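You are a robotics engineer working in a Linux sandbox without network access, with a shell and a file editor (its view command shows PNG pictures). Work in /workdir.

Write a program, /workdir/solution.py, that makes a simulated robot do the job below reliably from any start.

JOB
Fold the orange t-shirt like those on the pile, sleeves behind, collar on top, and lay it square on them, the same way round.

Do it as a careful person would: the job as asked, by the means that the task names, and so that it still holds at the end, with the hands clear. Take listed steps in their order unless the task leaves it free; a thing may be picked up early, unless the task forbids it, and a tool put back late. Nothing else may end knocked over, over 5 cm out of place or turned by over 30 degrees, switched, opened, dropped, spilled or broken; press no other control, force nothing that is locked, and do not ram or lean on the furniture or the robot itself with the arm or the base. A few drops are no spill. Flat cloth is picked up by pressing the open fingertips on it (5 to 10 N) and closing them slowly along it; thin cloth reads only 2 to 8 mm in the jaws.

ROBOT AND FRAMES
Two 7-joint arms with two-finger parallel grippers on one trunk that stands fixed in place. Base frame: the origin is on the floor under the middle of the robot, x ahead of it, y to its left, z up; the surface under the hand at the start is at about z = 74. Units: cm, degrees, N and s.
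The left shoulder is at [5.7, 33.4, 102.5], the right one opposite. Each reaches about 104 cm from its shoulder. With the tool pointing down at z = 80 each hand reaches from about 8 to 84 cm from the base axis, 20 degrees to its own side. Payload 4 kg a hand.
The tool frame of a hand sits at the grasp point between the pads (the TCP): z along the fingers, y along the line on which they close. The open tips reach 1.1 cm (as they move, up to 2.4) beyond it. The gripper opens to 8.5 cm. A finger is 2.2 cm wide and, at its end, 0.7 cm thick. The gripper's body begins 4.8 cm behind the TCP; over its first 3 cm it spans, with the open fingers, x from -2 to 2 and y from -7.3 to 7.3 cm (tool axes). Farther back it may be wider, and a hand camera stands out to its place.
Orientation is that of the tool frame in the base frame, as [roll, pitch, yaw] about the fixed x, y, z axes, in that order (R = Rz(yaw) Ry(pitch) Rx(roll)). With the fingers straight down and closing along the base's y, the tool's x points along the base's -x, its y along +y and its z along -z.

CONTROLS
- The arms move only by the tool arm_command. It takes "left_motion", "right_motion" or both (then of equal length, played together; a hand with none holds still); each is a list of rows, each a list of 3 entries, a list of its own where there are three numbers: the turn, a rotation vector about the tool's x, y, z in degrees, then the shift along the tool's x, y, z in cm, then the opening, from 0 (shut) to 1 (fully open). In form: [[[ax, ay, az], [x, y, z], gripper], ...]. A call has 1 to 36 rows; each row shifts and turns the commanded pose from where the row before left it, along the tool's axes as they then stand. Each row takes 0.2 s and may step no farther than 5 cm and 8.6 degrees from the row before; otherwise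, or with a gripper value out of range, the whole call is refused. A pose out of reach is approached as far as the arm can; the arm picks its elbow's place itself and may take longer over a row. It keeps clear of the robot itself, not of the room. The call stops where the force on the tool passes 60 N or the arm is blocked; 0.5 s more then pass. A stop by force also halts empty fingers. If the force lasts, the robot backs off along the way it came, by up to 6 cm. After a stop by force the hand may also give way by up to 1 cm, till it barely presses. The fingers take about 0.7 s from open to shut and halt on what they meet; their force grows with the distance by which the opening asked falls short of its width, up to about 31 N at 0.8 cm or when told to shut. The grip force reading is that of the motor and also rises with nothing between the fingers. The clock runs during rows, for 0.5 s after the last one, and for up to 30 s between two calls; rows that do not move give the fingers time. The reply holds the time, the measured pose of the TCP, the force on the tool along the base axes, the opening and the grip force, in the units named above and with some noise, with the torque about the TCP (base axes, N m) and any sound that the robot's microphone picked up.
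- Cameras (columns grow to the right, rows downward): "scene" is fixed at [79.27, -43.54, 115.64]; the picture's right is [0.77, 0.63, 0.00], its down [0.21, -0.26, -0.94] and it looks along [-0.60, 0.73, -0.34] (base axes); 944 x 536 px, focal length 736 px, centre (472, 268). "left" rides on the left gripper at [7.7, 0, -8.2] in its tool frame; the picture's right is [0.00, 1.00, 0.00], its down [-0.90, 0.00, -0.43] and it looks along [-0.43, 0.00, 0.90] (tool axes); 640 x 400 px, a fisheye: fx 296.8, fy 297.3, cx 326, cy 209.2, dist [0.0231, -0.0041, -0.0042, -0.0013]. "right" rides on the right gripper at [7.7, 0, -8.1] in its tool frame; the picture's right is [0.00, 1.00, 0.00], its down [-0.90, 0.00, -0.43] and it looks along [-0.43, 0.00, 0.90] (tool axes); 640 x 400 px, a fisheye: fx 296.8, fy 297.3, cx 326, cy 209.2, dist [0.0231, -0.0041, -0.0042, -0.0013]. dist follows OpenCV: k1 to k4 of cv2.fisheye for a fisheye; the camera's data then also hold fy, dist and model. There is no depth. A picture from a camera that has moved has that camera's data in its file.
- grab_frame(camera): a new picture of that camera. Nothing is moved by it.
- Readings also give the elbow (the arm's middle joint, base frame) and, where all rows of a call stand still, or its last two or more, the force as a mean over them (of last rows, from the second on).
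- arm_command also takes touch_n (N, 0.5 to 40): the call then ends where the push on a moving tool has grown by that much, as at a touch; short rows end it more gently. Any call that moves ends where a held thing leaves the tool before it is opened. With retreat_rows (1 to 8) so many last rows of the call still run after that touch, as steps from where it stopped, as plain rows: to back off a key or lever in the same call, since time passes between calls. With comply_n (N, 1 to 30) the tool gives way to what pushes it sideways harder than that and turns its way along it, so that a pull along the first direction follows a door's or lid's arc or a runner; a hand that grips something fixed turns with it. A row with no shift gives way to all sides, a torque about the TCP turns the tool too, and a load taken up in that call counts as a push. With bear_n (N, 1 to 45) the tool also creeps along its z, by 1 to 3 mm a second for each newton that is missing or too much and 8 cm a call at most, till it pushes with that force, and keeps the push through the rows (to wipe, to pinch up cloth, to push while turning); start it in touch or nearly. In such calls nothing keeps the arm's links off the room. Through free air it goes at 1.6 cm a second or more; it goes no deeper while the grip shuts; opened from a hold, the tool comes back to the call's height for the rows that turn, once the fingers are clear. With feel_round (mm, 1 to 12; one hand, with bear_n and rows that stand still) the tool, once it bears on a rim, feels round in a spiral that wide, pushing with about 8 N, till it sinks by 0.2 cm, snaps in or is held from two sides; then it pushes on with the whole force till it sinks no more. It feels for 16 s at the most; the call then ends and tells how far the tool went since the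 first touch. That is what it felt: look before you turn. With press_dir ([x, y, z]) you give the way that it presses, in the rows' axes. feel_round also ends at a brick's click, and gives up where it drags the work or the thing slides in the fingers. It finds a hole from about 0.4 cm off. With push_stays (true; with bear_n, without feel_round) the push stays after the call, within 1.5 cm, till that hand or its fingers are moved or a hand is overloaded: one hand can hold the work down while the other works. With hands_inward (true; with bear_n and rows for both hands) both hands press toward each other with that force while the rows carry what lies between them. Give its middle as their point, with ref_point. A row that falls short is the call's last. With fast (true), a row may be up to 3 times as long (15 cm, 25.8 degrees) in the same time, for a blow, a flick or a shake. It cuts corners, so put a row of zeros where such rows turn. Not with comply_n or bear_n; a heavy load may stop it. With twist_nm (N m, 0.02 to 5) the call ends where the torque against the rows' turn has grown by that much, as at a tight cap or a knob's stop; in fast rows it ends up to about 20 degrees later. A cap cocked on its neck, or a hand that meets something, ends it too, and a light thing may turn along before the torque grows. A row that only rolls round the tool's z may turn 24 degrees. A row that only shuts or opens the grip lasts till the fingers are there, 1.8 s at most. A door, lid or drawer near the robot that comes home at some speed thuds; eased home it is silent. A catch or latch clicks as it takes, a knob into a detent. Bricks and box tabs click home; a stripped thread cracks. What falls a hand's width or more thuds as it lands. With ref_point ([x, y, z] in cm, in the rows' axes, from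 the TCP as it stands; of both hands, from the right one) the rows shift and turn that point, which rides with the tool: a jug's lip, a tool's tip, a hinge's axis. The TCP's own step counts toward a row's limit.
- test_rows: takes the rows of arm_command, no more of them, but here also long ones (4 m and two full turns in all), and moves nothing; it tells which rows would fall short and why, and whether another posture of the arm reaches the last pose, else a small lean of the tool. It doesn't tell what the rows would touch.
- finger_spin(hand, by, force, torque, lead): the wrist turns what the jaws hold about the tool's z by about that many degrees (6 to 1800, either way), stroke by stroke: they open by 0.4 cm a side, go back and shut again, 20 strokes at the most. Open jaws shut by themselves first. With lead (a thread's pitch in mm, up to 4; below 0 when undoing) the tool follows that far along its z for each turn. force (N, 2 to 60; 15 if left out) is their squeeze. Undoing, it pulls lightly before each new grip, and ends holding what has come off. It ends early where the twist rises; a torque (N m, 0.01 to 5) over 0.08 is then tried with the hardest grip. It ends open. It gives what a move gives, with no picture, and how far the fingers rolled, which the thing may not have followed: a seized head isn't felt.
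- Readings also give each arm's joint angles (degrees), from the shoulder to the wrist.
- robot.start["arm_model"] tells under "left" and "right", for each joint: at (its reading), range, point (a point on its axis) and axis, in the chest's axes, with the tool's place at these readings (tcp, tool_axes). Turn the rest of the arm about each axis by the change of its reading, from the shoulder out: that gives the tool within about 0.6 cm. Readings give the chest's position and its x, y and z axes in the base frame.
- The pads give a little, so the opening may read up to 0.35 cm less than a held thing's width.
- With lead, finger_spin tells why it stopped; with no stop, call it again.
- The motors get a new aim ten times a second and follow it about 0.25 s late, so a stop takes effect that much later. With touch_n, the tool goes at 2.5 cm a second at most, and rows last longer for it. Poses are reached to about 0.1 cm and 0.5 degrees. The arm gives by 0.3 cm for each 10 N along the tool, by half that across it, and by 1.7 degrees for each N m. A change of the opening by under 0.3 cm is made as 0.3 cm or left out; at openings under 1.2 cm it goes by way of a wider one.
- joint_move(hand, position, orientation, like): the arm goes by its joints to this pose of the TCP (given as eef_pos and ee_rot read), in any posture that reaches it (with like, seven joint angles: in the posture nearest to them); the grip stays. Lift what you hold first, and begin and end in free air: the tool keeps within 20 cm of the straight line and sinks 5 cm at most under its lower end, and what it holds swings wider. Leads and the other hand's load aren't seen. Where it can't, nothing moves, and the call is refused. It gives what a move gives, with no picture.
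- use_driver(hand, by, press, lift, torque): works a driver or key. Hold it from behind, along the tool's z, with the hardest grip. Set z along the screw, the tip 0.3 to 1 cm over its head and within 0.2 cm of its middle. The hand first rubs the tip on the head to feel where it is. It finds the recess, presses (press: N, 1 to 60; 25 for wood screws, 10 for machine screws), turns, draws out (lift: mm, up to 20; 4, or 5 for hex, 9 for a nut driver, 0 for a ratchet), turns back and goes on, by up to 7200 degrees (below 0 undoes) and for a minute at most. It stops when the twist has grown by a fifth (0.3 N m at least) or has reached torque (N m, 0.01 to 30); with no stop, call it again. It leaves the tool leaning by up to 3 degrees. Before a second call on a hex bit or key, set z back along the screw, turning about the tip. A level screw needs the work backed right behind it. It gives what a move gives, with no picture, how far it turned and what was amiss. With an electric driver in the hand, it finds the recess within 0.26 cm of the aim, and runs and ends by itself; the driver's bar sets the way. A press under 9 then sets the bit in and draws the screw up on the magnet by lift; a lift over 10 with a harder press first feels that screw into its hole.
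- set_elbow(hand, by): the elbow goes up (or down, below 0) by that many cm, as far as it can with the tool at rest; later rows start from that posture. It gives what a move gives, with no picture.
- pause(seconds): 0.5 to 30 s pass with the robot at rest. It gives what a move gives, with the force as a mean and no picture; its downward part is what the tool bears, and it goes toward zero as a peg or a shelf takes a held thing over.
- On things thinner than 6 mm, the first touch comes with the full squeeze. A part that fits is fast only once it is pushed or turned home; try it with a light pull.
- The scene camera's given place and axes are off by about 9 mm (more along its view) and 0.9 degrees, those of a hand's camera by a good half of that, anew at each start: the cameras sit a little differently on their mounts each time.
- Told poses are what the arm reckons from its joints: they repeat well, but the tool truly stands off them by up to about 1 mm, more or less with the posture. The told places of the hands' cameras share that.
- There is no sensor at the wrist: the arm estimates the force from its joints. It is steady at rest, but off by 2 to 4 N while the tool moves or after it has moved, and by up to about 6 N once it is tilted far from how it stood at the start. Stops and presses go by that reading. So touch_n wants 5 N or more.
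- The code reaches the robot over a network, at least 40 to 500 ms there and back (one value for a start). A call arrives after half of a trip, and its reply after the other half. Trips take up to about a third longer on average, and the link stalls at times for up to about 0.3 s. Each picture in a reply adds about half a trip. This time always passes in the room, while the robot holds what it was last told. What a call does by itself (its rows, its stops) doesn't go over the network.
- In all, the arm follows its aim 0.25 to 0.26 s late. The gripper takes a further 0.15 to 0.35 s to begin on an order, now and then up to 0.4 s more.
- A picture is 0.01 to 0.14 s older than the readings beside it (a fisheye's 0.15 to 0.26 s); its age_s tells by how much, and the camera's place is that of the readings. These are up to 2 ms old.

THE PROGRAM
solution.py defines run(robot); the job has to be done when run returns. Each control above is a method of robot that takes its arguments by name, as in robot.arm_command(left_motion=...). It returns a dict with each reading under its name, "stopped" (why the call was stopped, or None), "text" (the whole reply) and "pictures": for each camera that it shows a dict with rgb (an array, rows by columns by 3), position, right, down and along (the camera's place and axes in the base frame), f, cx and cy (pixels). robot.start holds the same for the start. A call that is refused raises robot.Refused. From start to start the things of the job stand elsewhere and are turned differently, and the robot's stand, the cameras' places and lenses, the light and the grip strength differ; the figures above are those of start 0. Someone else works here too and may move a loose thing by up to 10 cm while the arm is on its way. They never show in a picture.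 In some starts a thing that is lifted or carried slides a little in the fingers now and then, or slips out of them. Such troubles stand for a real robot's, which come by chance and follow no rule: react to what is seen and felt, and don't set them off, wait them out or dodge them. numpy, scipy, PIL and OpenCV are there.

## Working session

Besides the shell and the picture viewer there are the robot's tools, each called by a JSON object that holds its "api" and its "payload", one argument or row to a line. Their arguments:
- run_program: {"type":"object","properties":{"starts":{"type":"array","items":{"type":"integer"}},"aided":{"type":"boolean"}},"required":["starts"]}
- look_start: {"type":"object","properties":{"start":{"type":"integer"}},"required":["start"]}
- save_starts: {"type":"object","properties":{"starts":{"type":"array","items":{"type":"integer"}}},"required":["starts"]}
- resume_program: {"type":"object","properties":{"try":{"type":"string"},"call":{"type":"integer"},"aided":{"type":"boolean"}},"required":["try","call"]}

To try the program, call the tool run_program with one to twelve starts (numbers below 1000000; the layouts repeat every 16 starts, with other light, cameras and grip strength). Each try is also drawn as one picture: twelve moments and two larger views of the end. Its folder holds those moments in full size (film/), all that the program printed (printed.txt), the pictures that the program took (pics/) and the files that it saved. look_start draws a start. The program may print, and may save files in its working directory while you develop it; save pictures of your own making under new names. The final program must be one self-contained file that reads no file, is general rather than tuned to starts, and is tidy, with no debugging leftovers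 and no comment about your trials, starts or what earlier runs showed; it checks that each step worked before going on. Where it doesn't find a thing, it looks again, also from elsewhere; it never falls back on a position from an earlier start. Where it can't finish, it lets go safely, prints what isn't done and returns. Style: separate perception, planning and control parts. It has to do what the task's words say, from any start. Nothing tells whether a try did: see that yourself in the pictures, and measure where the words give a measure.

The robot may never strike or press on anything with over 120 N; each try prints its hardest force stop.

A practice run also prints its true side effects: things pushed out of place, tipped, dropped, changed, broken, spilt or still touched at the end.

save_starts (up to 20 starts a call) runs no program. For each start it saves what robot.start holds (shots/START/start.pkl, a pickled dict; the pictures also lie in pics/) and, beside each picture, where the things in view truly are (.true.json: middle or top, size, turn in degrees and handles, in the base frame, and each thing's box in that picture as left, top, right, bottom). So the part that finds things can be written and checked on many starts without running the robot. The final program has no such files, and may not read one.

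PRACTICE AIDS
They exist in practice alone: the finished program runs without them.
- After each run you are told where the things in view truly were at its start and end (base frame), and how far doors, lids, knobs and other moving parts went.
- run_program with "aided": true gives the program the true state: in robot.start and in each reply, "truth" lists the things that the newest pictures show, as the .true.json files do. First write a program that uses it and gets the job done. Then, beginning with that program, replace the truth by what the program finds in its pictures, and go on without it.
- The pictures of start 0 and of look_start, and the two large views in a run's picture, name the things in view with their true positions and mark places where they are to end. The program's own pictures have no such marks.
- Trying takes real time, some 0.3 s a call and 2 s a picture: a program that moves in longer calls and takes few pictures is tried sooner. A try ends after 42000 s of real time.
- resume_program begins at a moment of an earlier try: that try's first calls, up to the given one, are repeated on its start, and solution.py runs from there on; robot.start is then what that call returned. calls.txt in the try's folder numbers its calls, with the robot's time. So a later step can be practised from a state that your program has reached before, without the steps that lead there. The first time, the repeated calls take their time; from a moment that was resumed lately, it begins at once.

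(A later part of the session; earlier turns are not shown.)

{"api": "run_program", "payload": {
  "starts": [0,1,2,3,4,5,6,7,8,9,10,11],
  "aided": true
}}

```text
start 0: the program ran to its end; ended at 172 s after 77 calls; force stops 0; side effects: none; picture: runs/013_start0/film.png
truly, at the start (base frame, cm): orange t-shirt middle [39.6, 1.7, 74.9], its own corners (two of the hem, then the upper outer ends) [[42.4, 3.5, 74.8], [49.3, 11.9, 75.5], [49.6, -20.0, 74.1], [49.1, 9.2, 74.8]], the middle of its top edge [51.7, 5.7, 74.2], 46% lying open; o letter block middle [45.8, -33.0, 77.1], turned -109.0 degrees; w letter block middle [38.0, -33.0, 77.1], turned -88.0 degrees; h letter block middle [53.6, -33.0, 77.1], turned -99.0 degrees; r letter block middle [45.8, -40.5, 77.1], turned 83.0 degrees; p letter block middle [38.0, -40.5, 77.1], turned -75.0 degrees; e letter block middle [53.6, -40.5, 77.1], turned -95.0 degrees; folded orange t-shirt middle [70.8, -4.6, 77.1], turned -79.0 degrees; folded orange t-shirt middle [71.8, -3.4, 75.0], turned -81.0 degrees
truly, at the end (base frame, cm): orange t-shirt middle [69.5, -5.3, 79.3], its own corners (two of the hem, then the upper outer ends) [[76.2, -1.2, 79.1], [79.2, -5.8, 79.2], [76.8, -3.5, 79.4], [73.1, -2.7, 79.7]], the middle of its top edge [80.6, -3.8, 78.5], 30% lying open; h letter block middle [53.6, -33.0, 77.1], turned -99.0 degrees; o letter block middle [45.8, -33.0, 77.1], turned -109.0 degrees; folded orange t-shirt middle [71.8, -3.4, 75.0], turned -81.0 degrees; e letter block middle [53.6, -40.5, 77.1], turned -95.0 degrees; w letter block middle [38.0, -33.0, 77.1], turned -88.0 degrees; r letter block middle [45.8, -40.5, 77.1], turned 83.0 degrees; p letter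 block middle [38.0, -40.5, 77.1], turned -75.0 degrees; e letter block middle [53.6, -48.0, 77.1], turned -83.0 degrees; stepped sign base middle [64.0, -48.0, 78.1], turned -90.0 degrees; r letter block middle [45.8, -48.0, 77.1], turned -82.0 degrees; e letter block middle [38.0, -48.0, 77.1], turned 95.0 degrees

start 1: the program ran to its end; ended at 184 s after 90 calls; force stops 0; side effects: none; picture: runs/013_start1/film.png
truly, at the start (base frame, cm): orange t-shirt middle [39.8, -3.9, 74.9], its own corners (two of the hem, then the upper outer ends) [[42.8, -2.6, 74.8], [51.2, 4.5, 75.5], [45.8, -27.0, 74.1], [50.5, 1.9, 74.8]], the middle of its top edge [52.5, -2.0, 74.2], 46% lying open; o letter block middle [45.8, -38.0, 77.1], turned -109.0 degrees; h letter block middle [53.6, -38.0, 77.1], turned -99.0 degrees; w letter block middle [38.0, -38.0, 77.1], turned -88.0 degrees; r letter block middle [45.8, -45.5, 77.1], turned 83.0 degrees; e letter block middle [53.6, -45.5, 77.1], turned -95.0 degrees; p letter block middle [38.0, -45.5, 77.1], turned -75.0 degrees; r letter block middle [45.8, -53.0, 77.1], turned -82.0 degrees; e letter block middle [53.6, -53.0, 77.1], turned -83.0 degrees; e letter block middle [38.0, -53.0, 77.1], turned 95.0 degrees; folded orange t-shirt middle [72.0, -5.2, 77.1], turned -106.0 degrees; stepped sign base middle [64.0, -53.0, 78.1], turned -90.0 degrees; folded orange t-shirt middle [73.0, -5.2, 75.0], turned -109.0 degrees; t letter block middle [53.6, -60.5, 77.1], turned -92.0 degrees
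truly, at the end (base frame, cm): orange t-shirt middle [71.1, -5.4, 79.1], its own corners (two of the hem, then the upper outer ends) [[75.7, -2.3, 79.1], [75.7, -12.1, 78.5], [76.7, -12.2, 78.3], [75.1, 0.3, 79.3]], the middle of its top edge [83.4, -9.2, 78.1], 37% lying open; h letter block middle [53.6, -38.0, 77.1], turned -99.0 degrees; o letter block middle [45.8, -38.0, 77.1], turned -109.0 degrees; e letter block middle [53.6, -45.5, 77.1], turned -95.0 degrees; w letter block middle [38.0, -38.0, 77.1], turned -88.0 degrees; r letter block middle [45.8, -45.5, 77.1], turned 83.0 degrees; p letter block middle [38.0, -45.5, 77.1], turned -75.0 degrees; e letter block middle [53.6, -53.0, 77.1], turned -83.0 degrees; stepped sign base middle [64.0, -53.0, 78.1], turned -90.0 degrees

start 2: the program ran to its end; ended at 183 s after 77 calls; force stops 0; side effects: none; picture: runs/013_start2/film.png
truly, at the start (base frame, cm): orange t-shirt middle [38.0, -4.5, 74.9], its own corners (two of the hem, then the upper outer ends) [[40.8, -2.9, 74.8], [48.5, 4.9, 75.6], [46.0, -27.0, 74.1], [48.1, 2.2, 74.8]], the middle of its top edge [50.4, -1.4, 74.2], 46% lying open; h letter block middle [53.6, -38.0, 77.1], turned -99.0 degrees; o letter block middle [45.8, -38.0, 77.1], turned -109.0 degrees; w letter block middle [38.0, -38.0, 77.1], turned -88.0 degrees; e letter block middle [53.6, -45.5, 77.1], turned -95.0 degrees; r letter block middle [45.8, -45.5, 77.1], turned 83.0 degrees; folded orange t-shirt middle [71.8, -11.9, 77.1], turned -71.0 degrees; p letter block middle [38.0, -45.5, 77.1], turned -75.0 degrees; folded orange t-shirt middle [72.6, -11.0, 75.0], turned -73.0 degrees; r letter block middle [45.8, -53.0, 77.1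], turned -82.0 degrees; e letter block middle [53.6, -53.0, 77.1], turned -83.0 degrees; e letter block middle [38.0, -53.0, 77.1], turned 96.0 degrees; yellow bar towel middle [70.6, 50.1, 74.4], its own corners [[65.9, 68.7, 74.1], [73.0, 55.1, 74.3], [72.6, 42.0, 74.3], [65.7, 62.0, 74.2]], 44% lying open
truly, at the end (base frame, cm): orange t-shirt middle [70.2, -12.0, 79.3], its own corners (two of the hem, then the upper outer ends) [[75.8, -7.1, 79.0], [80.7, -9.8, 79.1], [74.8, -9.0, 79.5], [69.1, -5.6, 79.4]], the middle of its top edge [80.6, -9.2, 79.3], 31% lying open; h letter block middle [53.6, -38.0, 77.1], turned -99.0 degrees; o letter block middle [45.8, -38.0, 77.1], turned -109.0 degrees; folded orange t-shirt middle [71.8, -12.0, 77.1], turned -71.0 degrees; e letter block middle [53.6, -45.5, 77.1], turned -95.0 degrees; folded orange t-shirt middle [72.6, -11.0, 75.0], turned -73.0 degrees; w letter block middle [38.0, -38.0, 77.1], turned -88.0 degrees; r letter block middle [45.8, -45.5, 77.1], turned 83.0 degrees; p letter block middle [38.0, -45.5, 77.1], turned -75.0 degrees; e letter block middle [53.6, -53.0, 77.1], turned -83.0 degrees; stepped sign base middle [64.0, -53.0, 78.1], turned -90.0 degrees; r letter block middle [45.8, -53.0, 77.1], turned -82.0 degrees; e letter block middle [38.0, -53.0, 77.1], turned 96.0 degrees; t letter block middle [53.6, -60.5, 77.1], turned -92.0 degrees

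start 3: the program ran to its end; ended at 160 s after 77 calls; force stops 0; side effects: none; picture: runs/013_start3/film.png
truly, at the start (base frame, cm): orange t-shirt middle [42.1, 5.6, 74.9], its own corners (two of the hem, then the upper outer ends) [[44.9, 7.2, 74.8], [52.7, 14.9, 75.6], [50.1, -16.9, 74.1], [52.2, 12.3, 74.8]], the middle of its top edge [54.5, 8.6, 74.2], 46% lying open; yellow bar towel middle [70.6, 50.0, 74.4], its own corners [[65.9, 68.7, 74.1], [73.0, 55.0, 74.3], [72.6, 41.9, 74.3], [65.7, 62.0, 74.2]], 44% lying open; o letter block middle [45.8, -38.0, 77.1], turned -109.0 degrees; w letter block middle [38.0, -38.0, 77.1], turned -88.0 degrees; h letter block middle [53.6, -38.0, 77.1], turned -99.0 degrees; p letter block middle [38.0, -45.5, 77.1], turned -75.0 degrees; r letter block middle [45.8, -45.5, 77.1], turned 83.0 degrees; e letter block middle [53.6, -45.5, 77.1], turned -95.0 degrees; folded orange t-shirt middle [71.8, -7.1, 77.1], turned -65.0 degrees
truly, at the end (base frame, cm): orange t-shirt middle [70.6, -7.7, 79.4], its own corners (two of the hem, then the upper outer ends) [[77.6, -3.4, 79.3], [81.6, -5.2, 78.8], [76.0, -3.7, 80.2], [67.3, -1.6, 79.7]], the middle of its top edge [80.1, -2.8, 78.8], 29% lying open; h letter block middle [53.6, -38.0, 77.1], turned -99.0 degrees; folded orange t-shirt middle [71.3, -7.3, 77.1], turned -65.0 degrees; o letter block middle [45.8, -38.0, 77.1], turned -109.0 degrees; folded orange t-shirt middle [72.0, -6.7, 75.0], turned -68.0 degrees; e letter block middle [53.6, -45.5, 77.1], turned -95.0 degrees; w letter block middle [38.0, -38.0, 77.1], turned -88.0 degrees; r letter block middle [45.8, -45.5, 77.1], turned 83.0 degrees; p letter block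 middle [38.0, -45.5, 77.1], turned -75.0 degrees; e letter block middle [53.6, -53.0, 77.1], turned -83.0 degrees; stepped sign base middle [64.0, -53.0, 78.1], turned -90.0 degrees; r letter block middle [45.8, -53.0, 77.1], turned -82.0 degrees

start 4: the program ran to its end; ended at 184 s after 77 calls; force stops 0; side effects: none; picture: runs/013_start4/film.png
truly, at the start (base frame, cm): orange t-shirt middle [39.0, -11.9, 74.9], its own corners (two of the hem, then the upper outer ends) [[41.7, -10.1, 74.8], [48.9, -1.9, 75.5], [48.4, -33.8, 74.1], [48.6, -4.6, 74.8]], the middle of its top edge [51.1, -8.1, 74.2], 46% lying open; o letter block middle [45.8, -48.0, 77.1], turned -109.0 degrees; h letter block middle [53.6, -48.0, 77.1], turned -99.0 degrees; w letter block middle [38.0, -48.0, 77.1], turned -88.0 degrees; folded orange t-shirt middle [74.1, -11.5, 77.1], turned -95.0 degrees; folded orange t-shirt middle [75.1, -11.6, 75.0], turned -98.0 degrees; r letter block middle [45.8, -55.5, 77.1], turned 83.0 degrees; e letter block middle [53.6, -55.5, 77.1], turned -95.0 degrees; p letter block middle [38.0, -55.5, 77.1], turned -75.0 degrees; yellow bar towel middle [70.6, 40.1, 74.4], its own corners [[65.9, 58.7, 74.1], [73.0, 45.1, 74.3], [72.6, 32.0, 74.3], [65.7, 52.0, 74.2]], 44% lying open; r letter block middle [45.8, -63.0, 77.1], turned -82.0 degrees
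truly, at the end (base frame, cm): orange t-shirt middle [72.9, -11.3, 79.2], its own corners (two of the hem, then the upper outer ends) [[80.1, -8.4, 79.1], [81.9, -14.4, 78.9], [80.7, -11.7, 79.2], [78.8, -9.5, 79.3]], the middle of its top edge [84.1, -12.7, 78.3], 32% lying open; folded orange t-shirt middle [74.1, -11.5, 77.1], turned -95.0 degrees; folded orange t-shirt middle [75.1, -11.6, 75.0], turned -98.0 degrees; h letter block middle [53.6, -48.0, 77.1], turned -99.0 degrees; o letter block middle [45.8, -48.0, 77.1], turned -109.0 degrees; e letter block middle [53.6, -55.5, 77.1], turned -95.0 degrees; w letter block middle [38.0, -48.0, 77.1], turned -88.0 degrees; r letter block middle [45.8, -55.5, 77.1], turned 83.0 degrees

start 5: the program ran to its end; ended at 207 s after 103 calls; force stops 0; side effects: none; picture: runs/013_start5/film.png
truly, at the start (base frame, cm): orange t-shirt middle [33.8, 8.5, 74.9], its own corners (two of the hem, then the upper outer ends) [[36.5, 10.2, 74.9], [43.7, 18.5, 75.5], [43.2, -13.4, 74.1], [43.4, 15.8, 74.8]], the middle of its top edge [46.0, 12.3, 74.2], 46% lying open; folded orange t-shirt middle [71.0, -0.3, 77.1], turned -68.0 degrees; h letter block middle [48.6, -28.0, 77.1], turned -99.0 degrees; folded orange t-shirt middle [71.8, 0.5, 75.0], turned -71.0 degrees; o letter block middle [40.8, -28.0, 77.1], turned -109.0 degrees; e letter block middle [48.6, -35.5, 77.1], turned -95.0 degrees; w letter block middle [33.0, -28.0, 77.1], turned -88.0 degrees; r letter block middle [40.8, -35.5, 77.1], turned 83.0 degrees; yellow bar towel middle [65.6, 60.0, 74.4], its own corners [[60.9, 78.7, 74.1], [68.0, 65.0, 74.3], [67.6, 51.9, 74.3], [60.7, 72.0, 74.2]], 44% lying open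; p letter block middle [33.0, -35.5, 77.1], turned -75.0 degrees; e letter block middle [48.6, -43.0, 77.1], turned -83.0 degrees; stepped sign base middle [59.0, -43.0, 78.1], turned -90.0 degrees; r letter block middle [40.8, -43.0, 77.1], turned -82.0 degrees
truly, at the end (base frame, cm): orange t-shirt middle [69.8, -0.7, 79.2], its own corners (two of the hem, then the upper outer ends) [[75.8, 2.7, 79.7], [78.9, -2.3, 78.7], [78.0, -3.2, 79.3], [71.5, 5.8, 80.2]], the middle of its top edge [80.5, 2.6, 78.3], 32% lying open; h letter block middle [48.6, -28.0, 77.1], turned -99.0 degrees; folded orange t-shirt middle [70.6, -0.4, 77.1], turned -68.0 degrees; o letter block middle [40.8, -28.0, 77.1], turned -109.0 degrees; folded orange t-shirt middle [71.4, 0.4, 75.0], turned -71.0 degrees; e letter block middle [48.6, -35.5, 77.1], turned -95.0 degrees; r letter block middle [40.8, -35.5, 77.1], turned 83.0 degrees; w letter block middle [33.0, -28.0, 77.1], turned -88.0 degrees; stepped sign base middle [59.0, -43.0, 78.1], turned -90.0 degrees; e letter block middle [48.6, -43.0, 77.1], turned -83.0 degrees; p letter block middle [33.0, -35.5, 77.1], turned -75.0 degrees; r letter block middle [40.8, -43.0, 77.1], turned -82.0 degrees; leaflet middle [80.9, -43.0, 87.3], turned -90.0 degrees

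start 6: the program ran to its end; ended at 201 s after 77 calls; force stops 0; side effects: none; picture: runs/013_start6/film.png
truly, at the start (base frame, cm): orange t-shirt middle [35.7, -12.6, 74.9], its own corners (two of the hem, then the upper outer ends) [[38.5, -10.8, 74.8], [45.6, -2.5, 75.5], [45.4, -34.4, 74.1], [45.3, -5.2, 74.8]], the middle of its top edge [47.8, -8.7, 74.2], 46% lying open; h letter block middle [48.6, -48.0, 77.1], turned -99.0 degrees; o letter block middle [40.8, -48.0, 77.1], turned -109.0 degrees; e letter block middle [48.6, -55.5, 77.1], turned -95.0 degrees; r letter block middle [40.8, -55.5, 77.1], turned 83.0 degrees; w letter block middle [33.0, -48.0, 77.1], turned -88.0 degrees; p letter block middle [33.0, -55.5, 77.1], turned -75.0 degrees; e letter block middle [48.6, -63.0, 77.1], turned -83.0 degrees; r letter block middle [40.8, -63.0, 77.1], turned -82.0 degrees; stepped sign base middle [59.0, -63.0, 78.1], turned -90.0 degrees; e letter block middle [33.0, -63.0, 77.1], turned 96.0 degrees; t letter block middle [48.6, -70.5, 77.1], turned -92.0 degrees; folded orange t-shirt middle [68.3, -21.0, 77.1], turned -74.0 degrees; folded orange t-shirt middle [69.2, -19.8, 75.0], turned -76.0 degrees; leaflet middle [80.9, -63.0, 87.3], turned -90.0 degrees
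truly, at the end (base frame, cm): orange t-shirt middle [66.4, -22.3, 79.2], its own corners (two of the hem, then the upper outer ends) [[72.0, -17.6, 79.1], [75.6, -25.3, 79.0], [72.9, -19.3, 79.6], [68.4, -20.7, 79.3]], the middle of its top edge [77.9, -19.9, 78.3], 32% lying open; h letter block middle [48.6, -48.0, 77.1], turned -99.0 degrees; o letter block middle [40.8, -48.0, 77.1], turned -109.0 degrees; folded orange t-shirt middle [68.3, -21.0, 77.1], turned -74.0 degrees; e letter block middle [48.6, -55.5, 77.1], turned -95.0 degrees; folded orange t-shirt middle [69.2, -19.8, 75.0], turned -76.0 degrees; w letter block middle [33.0, -48.0, 77.1], turned -88.0 degrees; r letter block middle [40.8, -55.5, 77.1], turned 83.0 degrees; e letter block middle [48.6, -63.0, 77.1], turned -83.0 degrees; p letter block middle [33.0, -55.5, 77.1], turned -75.0 degrees; stepped sign base middle [59.0, -63.0, 78.1], turned -90.0 degrees; r letter block middle [40.8, -63.0, 77.1], turned -82.0 degrees; e letter block middle [33.0, -63.0, 77.1], turned 96.0 degrees; leaflet middle [80.9, -63.0, 87.3], turned -90.0 degrees

start 7: the program ran to its end; ended at 225 s after 90 calls; force stops 0; side effects: none; picture: runs/013_start7/film.png
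truly, at the start (base frame, cm): orange t-shirt middle [36.0, -6.8, 74.9], its own corners (two of the hem, then the upper outer ends) [[39.0, -5.4, 74.8], [47.0, 2.0, 75.5], [43.0, -29.7, 74.1], [46.4, -0.6, 74.8]], the middle of its top edge [48.5, -4.4, 74.2], 46% lying open; h letter block middle [48.6, -43.0, 77.1], turned -99.0 degrees; o letter block middle [40.8, -43.0, 77.1], turned -109.0 degrees; w letter block middle [33.0, -43.0, 77.1], turned -88.0 degrees; e letter block middle [48.6, -50.5, 77.1], turned -95.0 degrees; r letter block middle [40.8, -50.5, 77.1], turned 83.0 degrees; folded orange t-shirt middle [68.6, -14.3, 77.1], turned -93.0 degrees; p letter block middle [33.0, -50.5, 77.1], turned -75.0 degrees; folded orange t-shirt middle [69.6, -14.3, 75.0], turned -96.0 degrees; e letter block middle [48.6, -58.0, 77.1], turned -83.0 degrees; r letter block middle [40.8, -58.0, 77.1], turned -82.0 degrees; stepped sign base middle [59.0, -58.0, 78.1], turned -90.0 degrees; e letter block middle [33.0, -58.0, 77.1], turned 96.0 degrees; yellow bar towel middle [65.6, 45.1, 74.4], its own corners [[60.9, 63.7, 74.1], [68.0, 50.1, 74.3], [67.6, 37.0, 74.3], [60.7, 57.0, 74.2]], 44% lying open
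truly, at the end (base frame, cm): orange t-shirt middle [67.7, -14.6, 79.2], its own corners (two of the hem, then the upper outer ends) [[70.1, -12.1, 79.1], [72.7, -17.9, 79.4], [74.9, -13.4, 78.3], [74.7, -13.0, 78.6]], the middle of its top edge [80.6, -17.0, 77.5], 35% lying open; h letter block middle [48.6, -43.0, 77.1], turned -99.0 degrees; folded orange t-shirt middle [68.6, -14.3, 77.1], turned -93.0 degrees; o letter block middle [40.8, -43.0, 77.1], turned -109.0 degrees; folded orange t-shirt middle [69.6, -14.3, 75.0], turned -96.0 degrees; e letter block middle [48.6, -50.5, 77.1], turned -95.0 degrees; w letter block middle [33.0, -43.0, 77.1], turned -88.0 degrees; r letter block middle [40.8, -50.5, 77.1], turned 83.0 degrees; stepped sign base middle [59.0, -58.0, 78.1], turned -90.0 degrees; p letter block middle [33.0, -50.5, 77.1], turned -75.0 degrees; e letter block middle [48.6, -58.0, 77.1], turned -83.0 degrees; r letter block middle [40.8, -58.0, 77.1], turned -82.0 degrees

start 8: the program ran to its end; ended at 163 s after 77 calls; force stops 0; side effects: none; picture: runs/013_start8/film.png
truly, at the start (base frame, cm): orange t-shirt middle [34.2, 5.9, 74.9], its own corners (two of the hem, then the upper outer ends) [[37.1, 7.5, 74.8], [44.7, 15.3, 75.5], [42.4, -16.5, 74.1], [44.3, 12.7, 74.8]], the middle of its top edge [46.6, 9.0, 74.2], 46% lying open; h letter block middle [48.6, -38.0, 77.1], turned -99.0 degrees; o letter block middle [40.8, -38.0, 77.1], turned -109.0 degrees; e letter block middle [48.6, -45.5, 77.1], turned -95.0 degrees; w letter block middle [33.0, -38.0, 77.1], turned -88.0 degrees; r letter block middle [40.8, -45.5, 77.1], turned 83.0 degrees; folded orange t-shirt middle [68.3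, -3.5, 77.1], turned -87.0 degrees; p letter block middle [33.0, -45.5, 77.1], turned -75.0 degrees; folded orange t-shirt middle [69.4, -2.9, 75.0], turned -89.0 degrees; e letter block middle [48.6, -53.0, 77.1], turned -83.0 degrees; r letter block middle [40.8, -53.0, 77.1], turned -82.0 degrees; stepped sign base middle [59.0, -53.0, 78.1], turned -90.0 degrees; yellow bar towel middle [65.6, 50.1, 74.4], its own corners [[60.9, 68.7, 74.1], [68.0, 55.1, 74.3], [67.6, 42.0, 74.3], [60.7, 62.0, 74.2]], 44% lying open; e letter block middle [33.0, -53.0, 77.1], turned 96.0 degrees
truly, at the end (base frame, cm): orange t-shirt middle [66.1, -4.0, 79.4], its own corners (two of the hem, then the upper outer ends) [[73.1, 2.4, 79.4], [72.3, -6.3, 79.1], [73.5, -6.4, 78.6], [67.5, 1.1, 79.0]], the middle of its top edge [77.9, -3.2, 78.3], 32% lying open; folded orange t-shirt middle [68.8, -2.9, 75.0], turned -89.0 degrees; h letter block middle [48.6, -38.0, 77.1], turned -99.0 degrees; o letter block middle [40.8, -38.0, 77.1], turned -109.0 degrees; e letter block middle [48.6, -45.5, 77.1], turned -95.0 degrees; w letter block middle [33.0, -38.0, 77.1], turned -88.0 degrees; r letter block middle [40.8, -45.5, 77.1], turned 83.0 degrees; p letter block middle [33.0, -45.5, 77.1], turned -75.0 degrees

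start 9: the program ran to its end; ended at 185 s after 77 calls; force stops 0; side effects: none; picture: runs/013_start9/film.png
truly, at the start (base frame, cm): orange t-shirt middle [34.5, 4.4, 74.9], its own corners (two of the hem, then the upper outer ends) [[37.2, 6.2, 74.8], [44.1, 14.7, 75.5], [44.7, -17.3, 74.1], [43.9, 12.0, 74.8]], the middle of its top edge [46.6, 8.5, 74.2], 46% lying open; o letter block middle [40.8, -38.0, 77.1], turned -109.0 degrees; h letter block middle [48.6, -38.0, 77.1], turned -99.0 degrees; w letter block middle [33.0, -38.0, 77.1], turned -88.0 degrees; folded orange t-shirt middle [67.2, -12.7, 77.1], turned -71.0 degrees; folded orange t-shirt middle [68.1, -11.7, 75.0], turned -74.0 degrees; r letter block middle [40.8, -45.5, 77.1], turned 83.0 degrees; e letter block middle [48.6, -45.5, 77.1], turned -95.0 degrees; p letter block middle [33.0, -45.5, 77.1], turned -75.0 degrees
truly, at the end (base frame, cm): orange t-shirt middle [65.0, -13.3, 79.4], its own corners (two of the hem, then the upper outer ends) [[71.1, -8.0, 80.1], [75.0, -13.0, 79.2], [70.3, -10.3, 80.2], [66.1, -7.3, 79.8]], the middle of its top edge [75.1, -9.5, 78.3], 30% lying open; h letter block middle [48.6, -38.0, 77.1], turned -99.0 degrees; o letter block middle [40.8, -38.0, 77.1], turned -109.0 degrees; folded orange t-shirt middle [67.2, -12.7, 77.1], turned -71.0 degrees; e letter block middle [48.6, -45.5, 77.1], turned -95.0 degrees; folded orange t-shirt middle [68.1, -11.7, 75.0], turned -74.0 degrees; r letter block middle [40.8, -45.5, 77.1], turned 83.0 degrees; w letter block middle [33.0, -38.0, 77.1], turned -88.0 degrees; p letter block middle [33.0, -45.5, 77.1], turned -75.0 degrees; e letter block middle [48.6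, -53.0, 77.1], turned -83.0 degrees; stepped sign base middle [59.0, -53.0, 78.1], turned -90.0 degrees; r letter block middle [40.8, -53.0, 77.1], turned -82.0 degrees; e letter block middle [33.0, -53.0, 77.1], turned 96.0 degrees; t letter block middle [48.6, -60.5, 77.1], turned -92.0 degrees; leaflet middle [80.9, -53.0, 87.3], turned -90.0 degrees

start 10: the program ran to its end; ended at 197 s after 77 calls; force stops 0; side effects: none; picture: runs/013_start10/film.png
truly, at the start (base frame, cm): orange t-shirt middle [38.0, 7.5, 74.9], its own corners (two of the hem, then the upper outer ends) [[40.8, 9.1, 74.8], [48.2, 17.2, 75.5], [46.8, -14.7, 74.1], [47.9, 14.5, 74.8]], the middle of its top edge [50.3, 10.9, 74.2], 46% lying open; h letter block middle [53.6, -28.0, 77.1], turned -99.0 degrees; o letter block middle [45.8, -28.0, 77.1], turned -109.0 degrees; w letter block middle [38.0, -28.0, 77.1], turned -88.0 degrees; e letter block middle [53.6, -35.5, 77.1], turned -95.0 degrees; folded orange t-shirt middle [74.1, 6.1, 77.1], turned -104.0 degrees; r letter block middle [45.8, -35.5, 77.1], turned 83.0 degrees; folded orange t-shirt middle [75.1, 6.1, 75.0], turned -106.0 degrees; p letter block middle [38.0, -35.5, 77.1], turned -75.0 degrees; yellow bar towel middle [70.6, 60.0, 74.4], its own corners [[65.9, 78.7, 74.1], [73.0, 65.0, 74.3], [72.6, 51.9, 74.3], [65.7, 72.0, 74.2]], 44% lying open; e letter block middle [53.6, -43.0, 77.1], turned -83.0 degrees; r letter block middle [45.8, -43.0, 77.1], turned -82.0 degrees; stepped sign base middle [64.0, -43.0, 78.1], turned -90.0 degrees; e letter block middle [38.0, -43.0, 77.1], turned 95.0 degrees
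truly, at the end (base frame, cm): orange t-shirt middle [72.0, 6.6, 79.6], its own corners (two of the hem, then the upper outer ends) [[78.6, 5.9, 79.5], [79.3, 1.8, 79.8], [77.9, 7.7, 81.0], [75.2, 9.2, 79.0]], the middle of its top edge [82.2, 3.1, 78.3], 26% lying open; folded orange t-shirt middle [73.5, 6.2, 77.1], turned -104.0 degrees; folded orange t-shirt middle [74.5, 6.2, 75.0], turned -107.0 degrees; h letter block middle [53.6, -28.0, 77.1], turned -99.0 degrees; o letter block middle [45.8, -28.0, 77.1], turned -109.0 degrees; e letter block middle [53.6, -35.5, 77.1], turned -95.0 degrees; w letter block middle [38.0, -28.0, 77.1], turned -88.0 degrees; r letter block middle [45.8, -35.5, 77.1], turned 83.0 degrees; p letter block middle [38.0, -35.5, 77.1], turned -75.0 degrees

start 11: the program ran to its end; ended at 99 s after 51 calls; force stops 0; side effects: shop tee is still touched; picture: runs/013_start11/film.png
truly, at the start (base frame, cm): orange t-shirt middle [43.4, -9.7, 74.9], its own corners (two of the hem, then the upper outer ends) [[46.3, -8.2, 74.8], [54.1, -0.6, 75.5], [51.0, -32.4, 74.1], [53.6, -3.3, 74.8]], the middle of its top edge [55.8, -7.0, 74.2], 46% lying open; w letter block middle [43.0, -48.0, 77.1], turned -88.0 degrees; o letter block middle [50.8, -48.0, 77.1], turned -109.0 degrees; h letter block middle [58.6, -48.0, 77.1], turned -99.0 degrees; p letter block middle [43.0, -55.5, 77.1], turned -75.0 degrees; folded orange t-shirt middle [76.0, -12.4, 77.1], turned -81.0 degrees; r letter block middle [50.8, -55.5, 77.1], turned 83.0 degrees; folded orange t-shirt middle [77.1, -11.3, 75.0], turned -83.0 degrees; e letter block middle [58.6, -55.5, 77.1], turned -95.0 degrees
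truly, at the end (base frame, cm): orange t-shirt middle [49.0, -0.7, 74.7], its own corners (two of the hem, then the upper outer ends) [[39.3, 17.9, 75.7], [54.7, 20.2, 75.3], [47.3, -13.6, 75.1], [28.4, -4.2, 74.5]], the middle of its top edge [50.2, -17.9, 74.2], 64% lying open; yellow bar towel middle [75.6, 40.1, 74.4], its own corners [[70.9, 58.7, 74.1], [78.0, 45.1, 74.3], [77.6, 32.0, 74.3], [70.7, 52.0, 74.2]], 44% lying open; folded orange t-shirt middle [76.0, -12.4, 77.1], turned -81.0 degrees; folded orange t-shirt middle [77.1, -11.3, 75.0], turned -83.0 degrees
```

```bash
cd /workdir && ls && wc -l src/*.py dev/*.py && cat src/a_base.py src/c_plan.py
```

```text
dev
pics
runs
shots
solution.py
src
start0
   214 src/a_base.py
   383 src/b_see.py
   167 src/c_plan.py
   235 src/d_control.py
    17 dev/chk.py
    31 dev/dbg.py
    10 dev/e1.py
    19 dev/e2.py
    16 dev/e3.py
    39 dev/e4.py
    87 dev/e5.py
    44 dev/e6.py
    78 dev/e7.py
    91 dev/e8.py
    19 dev/e9.py
    53 dev/fake.py
    23 dev/fake2.py
    15 dev/kin.py
    96 dev/lib.py
   132 dev/lib2.py
     7 dev/mk.py
    24 dev/pv.py
    12 dev/sheet.py
    12 dev/tops.py
    20 dev/view.py
    41 dev/wrap.py
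     3 dev/x1.py
     8 dev/x2.py
  1896 total
"""Folds a loose T-shirt like those on the pile and lays it on them.

Lengths are in cm and angles in degrees, in the base frame. The file has four
parts: geometry, perception, planning and control; run() at the end joins them.
"""
from dataclasses import dataclass, field, replace
from functools import partial
from itertools import combinations, product

import cv2
import numpy as np
from scipy import ndimage, optimize, stats
from scipy.spatial.transform import Rotation

HANDS = ("left", "right")
TIP = 2.4                   # the shut finger tips lie this far beyond the TCP
TABLE = 74.0                # the height of the table top

# The cut of the flat shirt: (from its middle line, from the back of its neck).
SLEEVE_TIP = np.array([25.2, 9.8])
HEM_CORNER = np.array([16.1, 42.2])
COLLAR_RISE = 1.3           # the collar's tips stand out beyond the back of the neck
LAY_DIRECTION = 90.0        # the shirt is laid across the table, its hem to the left


class Trouble(Exception):
    """A step did not work out."""


# ---------------------------------------------------------------- geometry

def heading(angle):
    return np.array([np.cos(np.radians(angle)), np.sin(np.radians(angle))])


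def bearing(vector):
    return float(np.degrees(np.arctan2(vector[1], vector[0])))


def left_of(vector):
    return np.array([-vector[1], vector[0]])


def unit(vector):
    return np.asarray(vector, float) / max(np.linalg.norm(vector), 1e-9)


def wrapped(angle, around=0.0):
    return (angle - around + 180) % 360 - 180 + around


def turn_matrix(vector):
    """The rotation matrix of a rotation vector in radians."""
    return cv2.Rodrigues(np.asarray(vector, float))[0]


def turn_vector(matrix):
    return Rotation.from_matrix(matrix).as_rotvec()


@dataclass(frozen=True)
class Frame:
    """A place and direction on the table; a runs to its right, b ahead."""
    origin: np.ndarray
    angle: float

    @property
    def ahead(self):
        return heading(self.angle)

    @property
    def right(self):
        return -left_of(self.ahead)

    def turned(self, by):
        return Frame(self.origin, self.angle + by)

    def at(self, a, b):
        return self.origin + np.multiply.outer(a, self.right) + np.multiply.outer(b, self.ahead)

    def local(self, points):
        return (np.asarray(points) - self.origin) @ np.array([self.right, self.ahead]).T

    def crossing(self, other):
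        """Where this frame's line ahead meets that of the other."""
        return self.at(0, -other.local(self.origin)[0] / (self.ahead @ other.right))


@dataclass(frozen=True)
class Pose:
    """A hand, by its shut finger tips. At yaw 0 the fingers close along y;
    lean is the way that they point off the vertical, its length the angle."""
    xy: np.ndarray
    z: float
    yaw: float
    grip: float = 0.0
    lean: np.ndarray = field(default_factory=lambda: np.zeros(2))

    @property
    def axes(self):
        lean = turn_matrix(np.radians([self.lean[1], -self.lean[0], 0]))
        return lean @ turn_matrix([0, 0, np.radians(self.yaw)]) @ np.diag([-1.0, 1.0, -1.0])

    @property
    def tip(self):
        return np.array([*self.xy, self.z])

    @property
    def tcp(self):
        return self.tip - TIP * self.axes[:, 2]

    def shifted(self, by=(0, 0), up=0.0, **changes):
        return replace(self, xy=self.xy + np.asarray(by), z=self.z + up, **changes)

    def toward(self, other, share):
        return Pose(*(mine + (theirs - mine) * share
                      for mine, theirs in zip(vars(self).values(), vars(other).values())))

    @staticmethod
    def from_reading(reading, hand, near_yaw=0.0, grip=1.0):
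        axes = Rotation.from_euler("xyz", reading[hand + "_ee_rot"], degrees=True).as_matrix()
        lean = np.degrees(np.arccos(np.clip(-axes[2, 2], -1, 1))) * unit(axes[:2, 2])
        upright = turn_matrix(np.radians([lean[1], -lean[0], 0])).T @ axes
        tip = np.array(reading[hand + "_eef_pos"]) + TIP * axes[:, 2]
        return Pose(tip[:2], tip[2], wrapped(bearing(-upright[:, 0]), near_yaw), grip, lean)


def steps_between(start, goal, stride):
    """How many rows it takes from one pose to the next."""
    turn = np.hypot(goal.yaw - start.yaw, np.linalg.norm(goal.lean - start.lean))
    return max(1, int(np.ceil(max(np.linalg.norm(goal.tcp - start.tcp) / stride, turn / 7.5))))


class Arm:
    """The kinematics of one arm, from the model that the robot gives."""

    def __init__(self, start, hand):
        model, chest = start["arm_model"][hand], np.array(start["chest position"])
        self.rest = np.radians(model["at"])
        self.limits = np.radians(model["range"])
        self.points = np.array(model["point"]) + chest
        self.joint_axes = np.array([unit(axis) for axis in model["axis"]])
        self.tcp = np.array(model["tcp"]) + chest
        self.tool = Rotation.from_matrix(np.array(model["tool_axes"]).T).as_matrix()
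        self.shoulder = np.array([*self.points[0, :2], self.points[1, 2]])
        self.upper = np.linalg.norm(self.points[3] - self.points[1])
        self.fore = np.linalg.norm(self.points[5] - self.points[3])
        self.hand = np.linalg.norm(self.tcp - self.points[5]) + TIP

    def forward(self, joints):
        """The TCP, the tool's axes and the Jacobian (metres and radians)."""
        turn, shift, points, axes = np.eye(3), np.zeros(3), [], []
        for point, axis, angle in zip(self.points, self.joint_axes, joints - self.rest):
            points.append(turn @ point + shift)
            axes.append(turn @ axis)
            own = turn_matrix(axis * angle)
            shift = shift + turn @ (point - own @ point)
            turn = turn @ own
        tcp = turn @ self.tcp + shift
        linear = np.cross(axes, tcp - np.array(points)) / 100
        return tcp, turn @ self.tool, np.hstack([linear, axes]).T

    def solve(self, joints, pose, swivel=None):
        """Joints for a pose: by the least change, as the robot follows rows,
        or else with the upper arm rolled to swivel."""
        goal, axes = pose.tcp, pose.axes
        for _ in range(8 if swivel is None else 60):
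            tcp, tool, jacobian = self.forward(joints)
            miss = np.r_[(goal - tcp) / 100, turn_vector(axes @ tool.T)]
            if swivel is not None:
                jacobian = np.vstack([jacobian, np.eye(7)[2]])
                miss = np.r_[miss, np.radians(swivel) - joints[2]]
            if np.abs(miss).max() < 1e-3:
                break
            change = jacobian.T @ np.linalg.solve(jacobian @ jacobian.T + 1e-4 * np.eye(len(miss)), miss)
            joints = joints + change * min(1.0, 0.2 / np.abs(change).max())
        return joints

    def posture(self, pose, swivel):
        """An elbow-up posture for a pose."""
        azimuth = np.radians(bearing(pose.xy - self.shoulder[:2])) * self.joint_axes[0, 2]
        joints = np.array([azimuth, *np.radians([30, 0, 85, 0, 65, 0])])
        tool = self.forward(joints)[1]
        joints[6] = turn_vector(pose.axes @ tool.T) @ self.forward(joints)[2][3:, 6]
        joints = self.solve(joints, pose, swivel)
        return np.radians(wrapped(np.degrees(joints)))

    def slack(self, joints):
        """How far the joints are from their ends; the rolling ones count less."""
        room = np.minimum(joints - self.limits[:, 0], self.limits[:, 1] - joints)
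        return float(np.degrees(room * [0.15, 1, 0.15, 2, 0.3, 1.5, 0.5]).min())

    def eased(self, pose, free=None):
        """The pose, leant till the arm is neither stretched nor cramped.
        It leans mainly along the direction free."""
        outward = unit(pose.xy - self.shoulder[:2])
        way = outward
        if free is not None:
            across = left_of(free)
            way = unit(free * (free @ outward) + 0.3 * across * (across @ outward))
        sense = 0
        for _ in range(90):
            wrist = pose.tip - self.hand * pose.axes[:, 2] - self.shoulder
            span = np.linalg.norm(wrist)
            cosine = (span ** 2 + self.fore ** 2 - self.upper ** 2) / (2 * span * self.fore)
            slope = np.arcsin(wrist[2] / span) - np.arccos(np.clip(cosine, -1, 1))
            forearm = np.r_[unit(wrist[:2]) * np.cos(slope), np.sin(slope)]
            bend = np.degrees(np.arccos(forearm @ pose.axes[:, 2]))
            need = 1 if span > self.upper + self.fore - 3.3 or bend > 102 else -1 if span < 27 else 0
            if need == 0 or need == -sense:
                break
            sense = need
            pose = replace(pose, lean=pose.lean + need * way)
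        return pose


# ---------------------------------------------------------------- planning

SIGN = {"left": 1, "right": -1}
LOOK_HEIGHT = 33.0


def over(xy, height, yaw, grip=0.0, lean=(0, 0)):
    """A pose at some height over the table."""
    return Pose(np.array(xy, float), TABLE + height, yaw, grip, np.array(lean, float))


def hanging(length, pull):
    """The span and the height of a length of cloth that rises from the table.
    pull is the level force at its foot, in lengths of its own weight."""
    return pull * np.arcsinh(length / pull), np.hypot(length, pull) - pull


@dataclass
class Carry:
    """Two pinches, the way along which they are carried and the directions
    in which the open fingers then draw off. Each is given as {hand: ...}."""
    grips: dict
    way: list
    away: dict
    stride: float = 3.5
    flips: tuple = (0, 180)
    free: np.ndarray = None


class Planner:
    """Turns what was seen into poses that the arms can reach."""

    def __init__(self, arms):
        self.arms = arms

    def eased(self, poses, free=None):
        return {hand: self.arms[hand].eased(pose, free) for hand, pose in poses.items()}

    def pinches(self, poses, free):
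        """Reachable pinches, raised by as much as their lean lowers a finger's edge."""
        return {hand: pose.shifted(up=0.7 * abs(np.sin(np.radians(pose.lean @ heading(pose.yaw)))))
                for hand, pose in self.eased(poses, free).items()}

    def survey(self, offset):
        """Views of the whole table with the hands turned three ways."""
        return [self.eased({hand: over([x, middle + offset + sign * apart], height, sign * yaw, 1, (ahead, sign * out))
                            for hand, sign in SIGN.items()})
                for x, middle, apart, height, yaw, ahead, out in
                ((38, 0, 20, 30, 90, 0, -18), (55, -6, 12, 32, 180, 22, 0), (40, -3, 16, 33, 270, 0, 0))]

    def view(self, centre, poses):
        """Poses on either side of a place, with the hands turned as they are."""
        return self.eased({hand: over(centre + [0, 15 * sign], LOOK_HEIGHT, poses[hand].yaw, 1)
                           for hand, sign in SIGN.items()})

    def pile_view(self, pile):
        return self.eased({hand: over(pile.frame.origin + [-14, 13 * sign], 27, 180 * sign, 1, (22, 0))
                           for hand, sign in SIGN.items()})

    @staticmethod
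    def workplace(table, pile):
        """Where the back of the neck is to lie: the near sleeve on the table, the far fold clear of the pile."""
        x = min(table.near + SLEEVE_TIP[0] + 1, pile.corners[:, 0].min() - pile.width / 2 - 2.3)
        return Frame(np.array([x, max(table.right + 3, -22)]), LAY_DIRECTION)

    def lay_out(self, heap, place, fold):
        """Hangs the shirt by one sleeve and one hem corner, draws it flat onto
        the table, face down, and folds the held side in at a = fold."""
        hem = Frame(heap.hem.origin, wrapped(heap.hem.angle, place.angle))
        sleeve = Frame(heap.sleeve, hem.angle + 16)
        grips = {"left": over(hem.at(-1.7, -3.25), 1.1, hem.angle, 0.4),
                 "right": over(sleeve.at(-0.3, 0.5), 0.1, sleeve.angle + 92, 0.4)}
        held = {"left": HEM_CORNER - [1.2, 2.2], "right": SLEEVE_TIP - [1.4, 0]}
        draw = place.turned(4).right
        taut = {"left": np.zeros(2), "right": -SPREAD * place.ahead}

        def drawn(laid, lift=0.0):
            poses = {}
            for hand, point in held.items():
                aloft = (place.at(*point) - place.at(-SLEEVE_TIP[0], SLEEVE_TIP[1])) @ draw - laid
                span, height = hanging(aloft, max(0.45 * laid, 1e-3))
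                behind = np.interp(laid, [0, 9, 12, 25], [3, 10.5, 10.5, 0])
                poses[hand] = over(place.at(*point) + taut[hand] + draw * (span - aloft - behind), height + lift, place.angle + 4)
            return self.eased(poses)

        raised = {"left": grips["left"].shifted(up=7, grip=0), "right": grips["right"].shifted(up=5, grip=0)}
        hung = drawn(0, 2)
        way = [raised, self.eased({hand: raised[hand].toward(hung[hand], 0.5).shifted([3, 0], 4) for hand in HANDS}), hung]
        way += [drawn(laid) for laid in (0, 1, 2, 4, 6, 9, 12, 16, 20, 25)]
        way += [self.eased({hand: over(*self.swung(place, point, fold, angle, 1.3), place.angle)
                            .shifted(taut[hand] * (1 - angle / 180))
                            for hand, point in held.items()}) for angle in (60, 90, 120, 150, 180)]
        return Carry(grips, way, dict.fromkeys(HANDS, -place.right))

    @staticmethod
    def swung(frame, point, fold, angle, lowest):
        """The place and height of a held point, swung a little slack about the line a = fold."""
        radius, angle = point[0] - fold, np.radians(angle)
        across = radius * np.cos(angle) * (1 if angle < 1.75 else 0.85)
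        return frame.at(fold + across, point[1]), max(lowest, 0.9 * abs(radius) * np.sin(angle))

    def fold_side(self, flat, table, fold):
        """Folds the near side in at a = fold, by its sleeve and its hem corner."""
        frame = flat.frame
        corner = frame.local(flat.near.crossing(flat.hem)) + [0.6, -2]
        sleeve = frame.local(flat.shape.tip(frame.angle + 90)) + [0.6, 0.4]
        sleeve += np.array([1, 0.2]) * max(0, table.near + 1.7 - frame.at(*sleeve)[0])
        grips = self.pinches({"left": over(frame.at(*corner), 0.1, frame.angle, 0.4),
                              "right": over(frame.at(*sleeve), 0.1, frame.angle, 0.4)}, frame.ahead)
        held = {"left": corner + [0.4, 0], "right": sleeve + [0.7, 0]}
        way = [self.eased({hand: over(*self.swung(frame, point, fold, angle, 1.6), frame.angle)
                           for hand, point in held.items()}, frame.ahead)
               for angle in (15, 45, 70, 90, 120, 150, 180)]
        return Carry(grips, way, dict.fromkeys(HANDS, frame.right), 3.0, free=frame.ahead)

    def fold_in_half(self, strip):
        """Draws the strip taut by its shoulders and takes them over to the hem, which turns the front up."""
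        frame = strip.frame
        near, far = strip.sides(4)
        hem_middle = np.mean(strip.sides(strip.length - 2))
        apart = (far - near) / 2 - 2.1
        inset, opening, hold = HALF
        start = {}
        for hand, sign in SIGN.items():
            a = (near + far) / 2 - sign * apart
            start[hand] = np.array([a, inset - strip.shape.extent(frame.turned(-90), a - 0.5, a + 0.5)])
        end = strip.length + OVERLAP - hold
        slack = np.clip(HEM_CORNER[1] + 0.2 - strip.length, 0, 3)

        def at(share, height, grip=0.0):
            return {hand: over(frame.at(*(start[hand] * (1 - share) + share * np.array([hem_middle - sign * apart, end]))),
                               height, frame.angle + 90, grip, 5 * sign * frame.right)
                    for hand, sign in SIGN.items()}

        radius = (end - 1.6) / 2
        way = [self.eased(at(-slack / end, 1.8), frame.ahead)]
        way += [self.eased(at((1 - np.cos(angle)) / 2, max(1.8, 0.85 * radius * np.sin(angle))), frame.ahead)
                for angle in np.radians([35, 60, 90, 120, 150, 170, 180])]
        return Carry(self.pinches(at(0, 0.15, opening), frame.ahead), way,
                     dict.fromkeys(HANDS, frame.ahead), flips=(0,), free=frame.ahead)

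    def stack(self, parcel, pile, pile_top):
        """Lifts the parcel by its fold and draws it onto the pile from behind, so that the collar trails."""
        box = parcel.box
        inset, opening = STACK
        fold = Frame(box.frame.at(0, -box.length / 2), box.frame.angle)
        goal = Frame(pile.frame.at(0, -pile.length / 2), wrapped(pile.frame.angle))
        top, length = pile_top - TABLE, box.length

        def at(frame, b, height, grip=0.0):
            return {hand: over(frame.at(-sign * (box.width / 2 - 2.3), b), height, frame.angle + 90, grip,
                               5 * sign * frame.right) for hand, sign in SIGN.items()}

        way = [self.eased(at(fold, b, height), fold.ahead)
               for b, height in ((1, 3), (3, 11), (7, 19), (10, length + top + 1))]
        way += [self.eased(at(goal, b, top + height), goal.ahead) for b, height in DRAPE(length)]
        return Carry(self.pinches(at(fold, inset, 0.15, opening), fold.ahead), way,
                     dict.fromkeys(HANDS, -goal.ahead), 2.8, (0,), goal.ahead)


OVERLAP = 1.15
SPREAD = 1.5
HALF = (1.8, 0.55, 4.5)
STACK = (1.3, 0.55)
DRAPE = lambda L: [(L - 2, L + 1.5), (L + 3, L + 1), (L + 3, L - 3), (L - 3, L - 6), (L - 10, 11), (6, 5), (2, 2)]
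```

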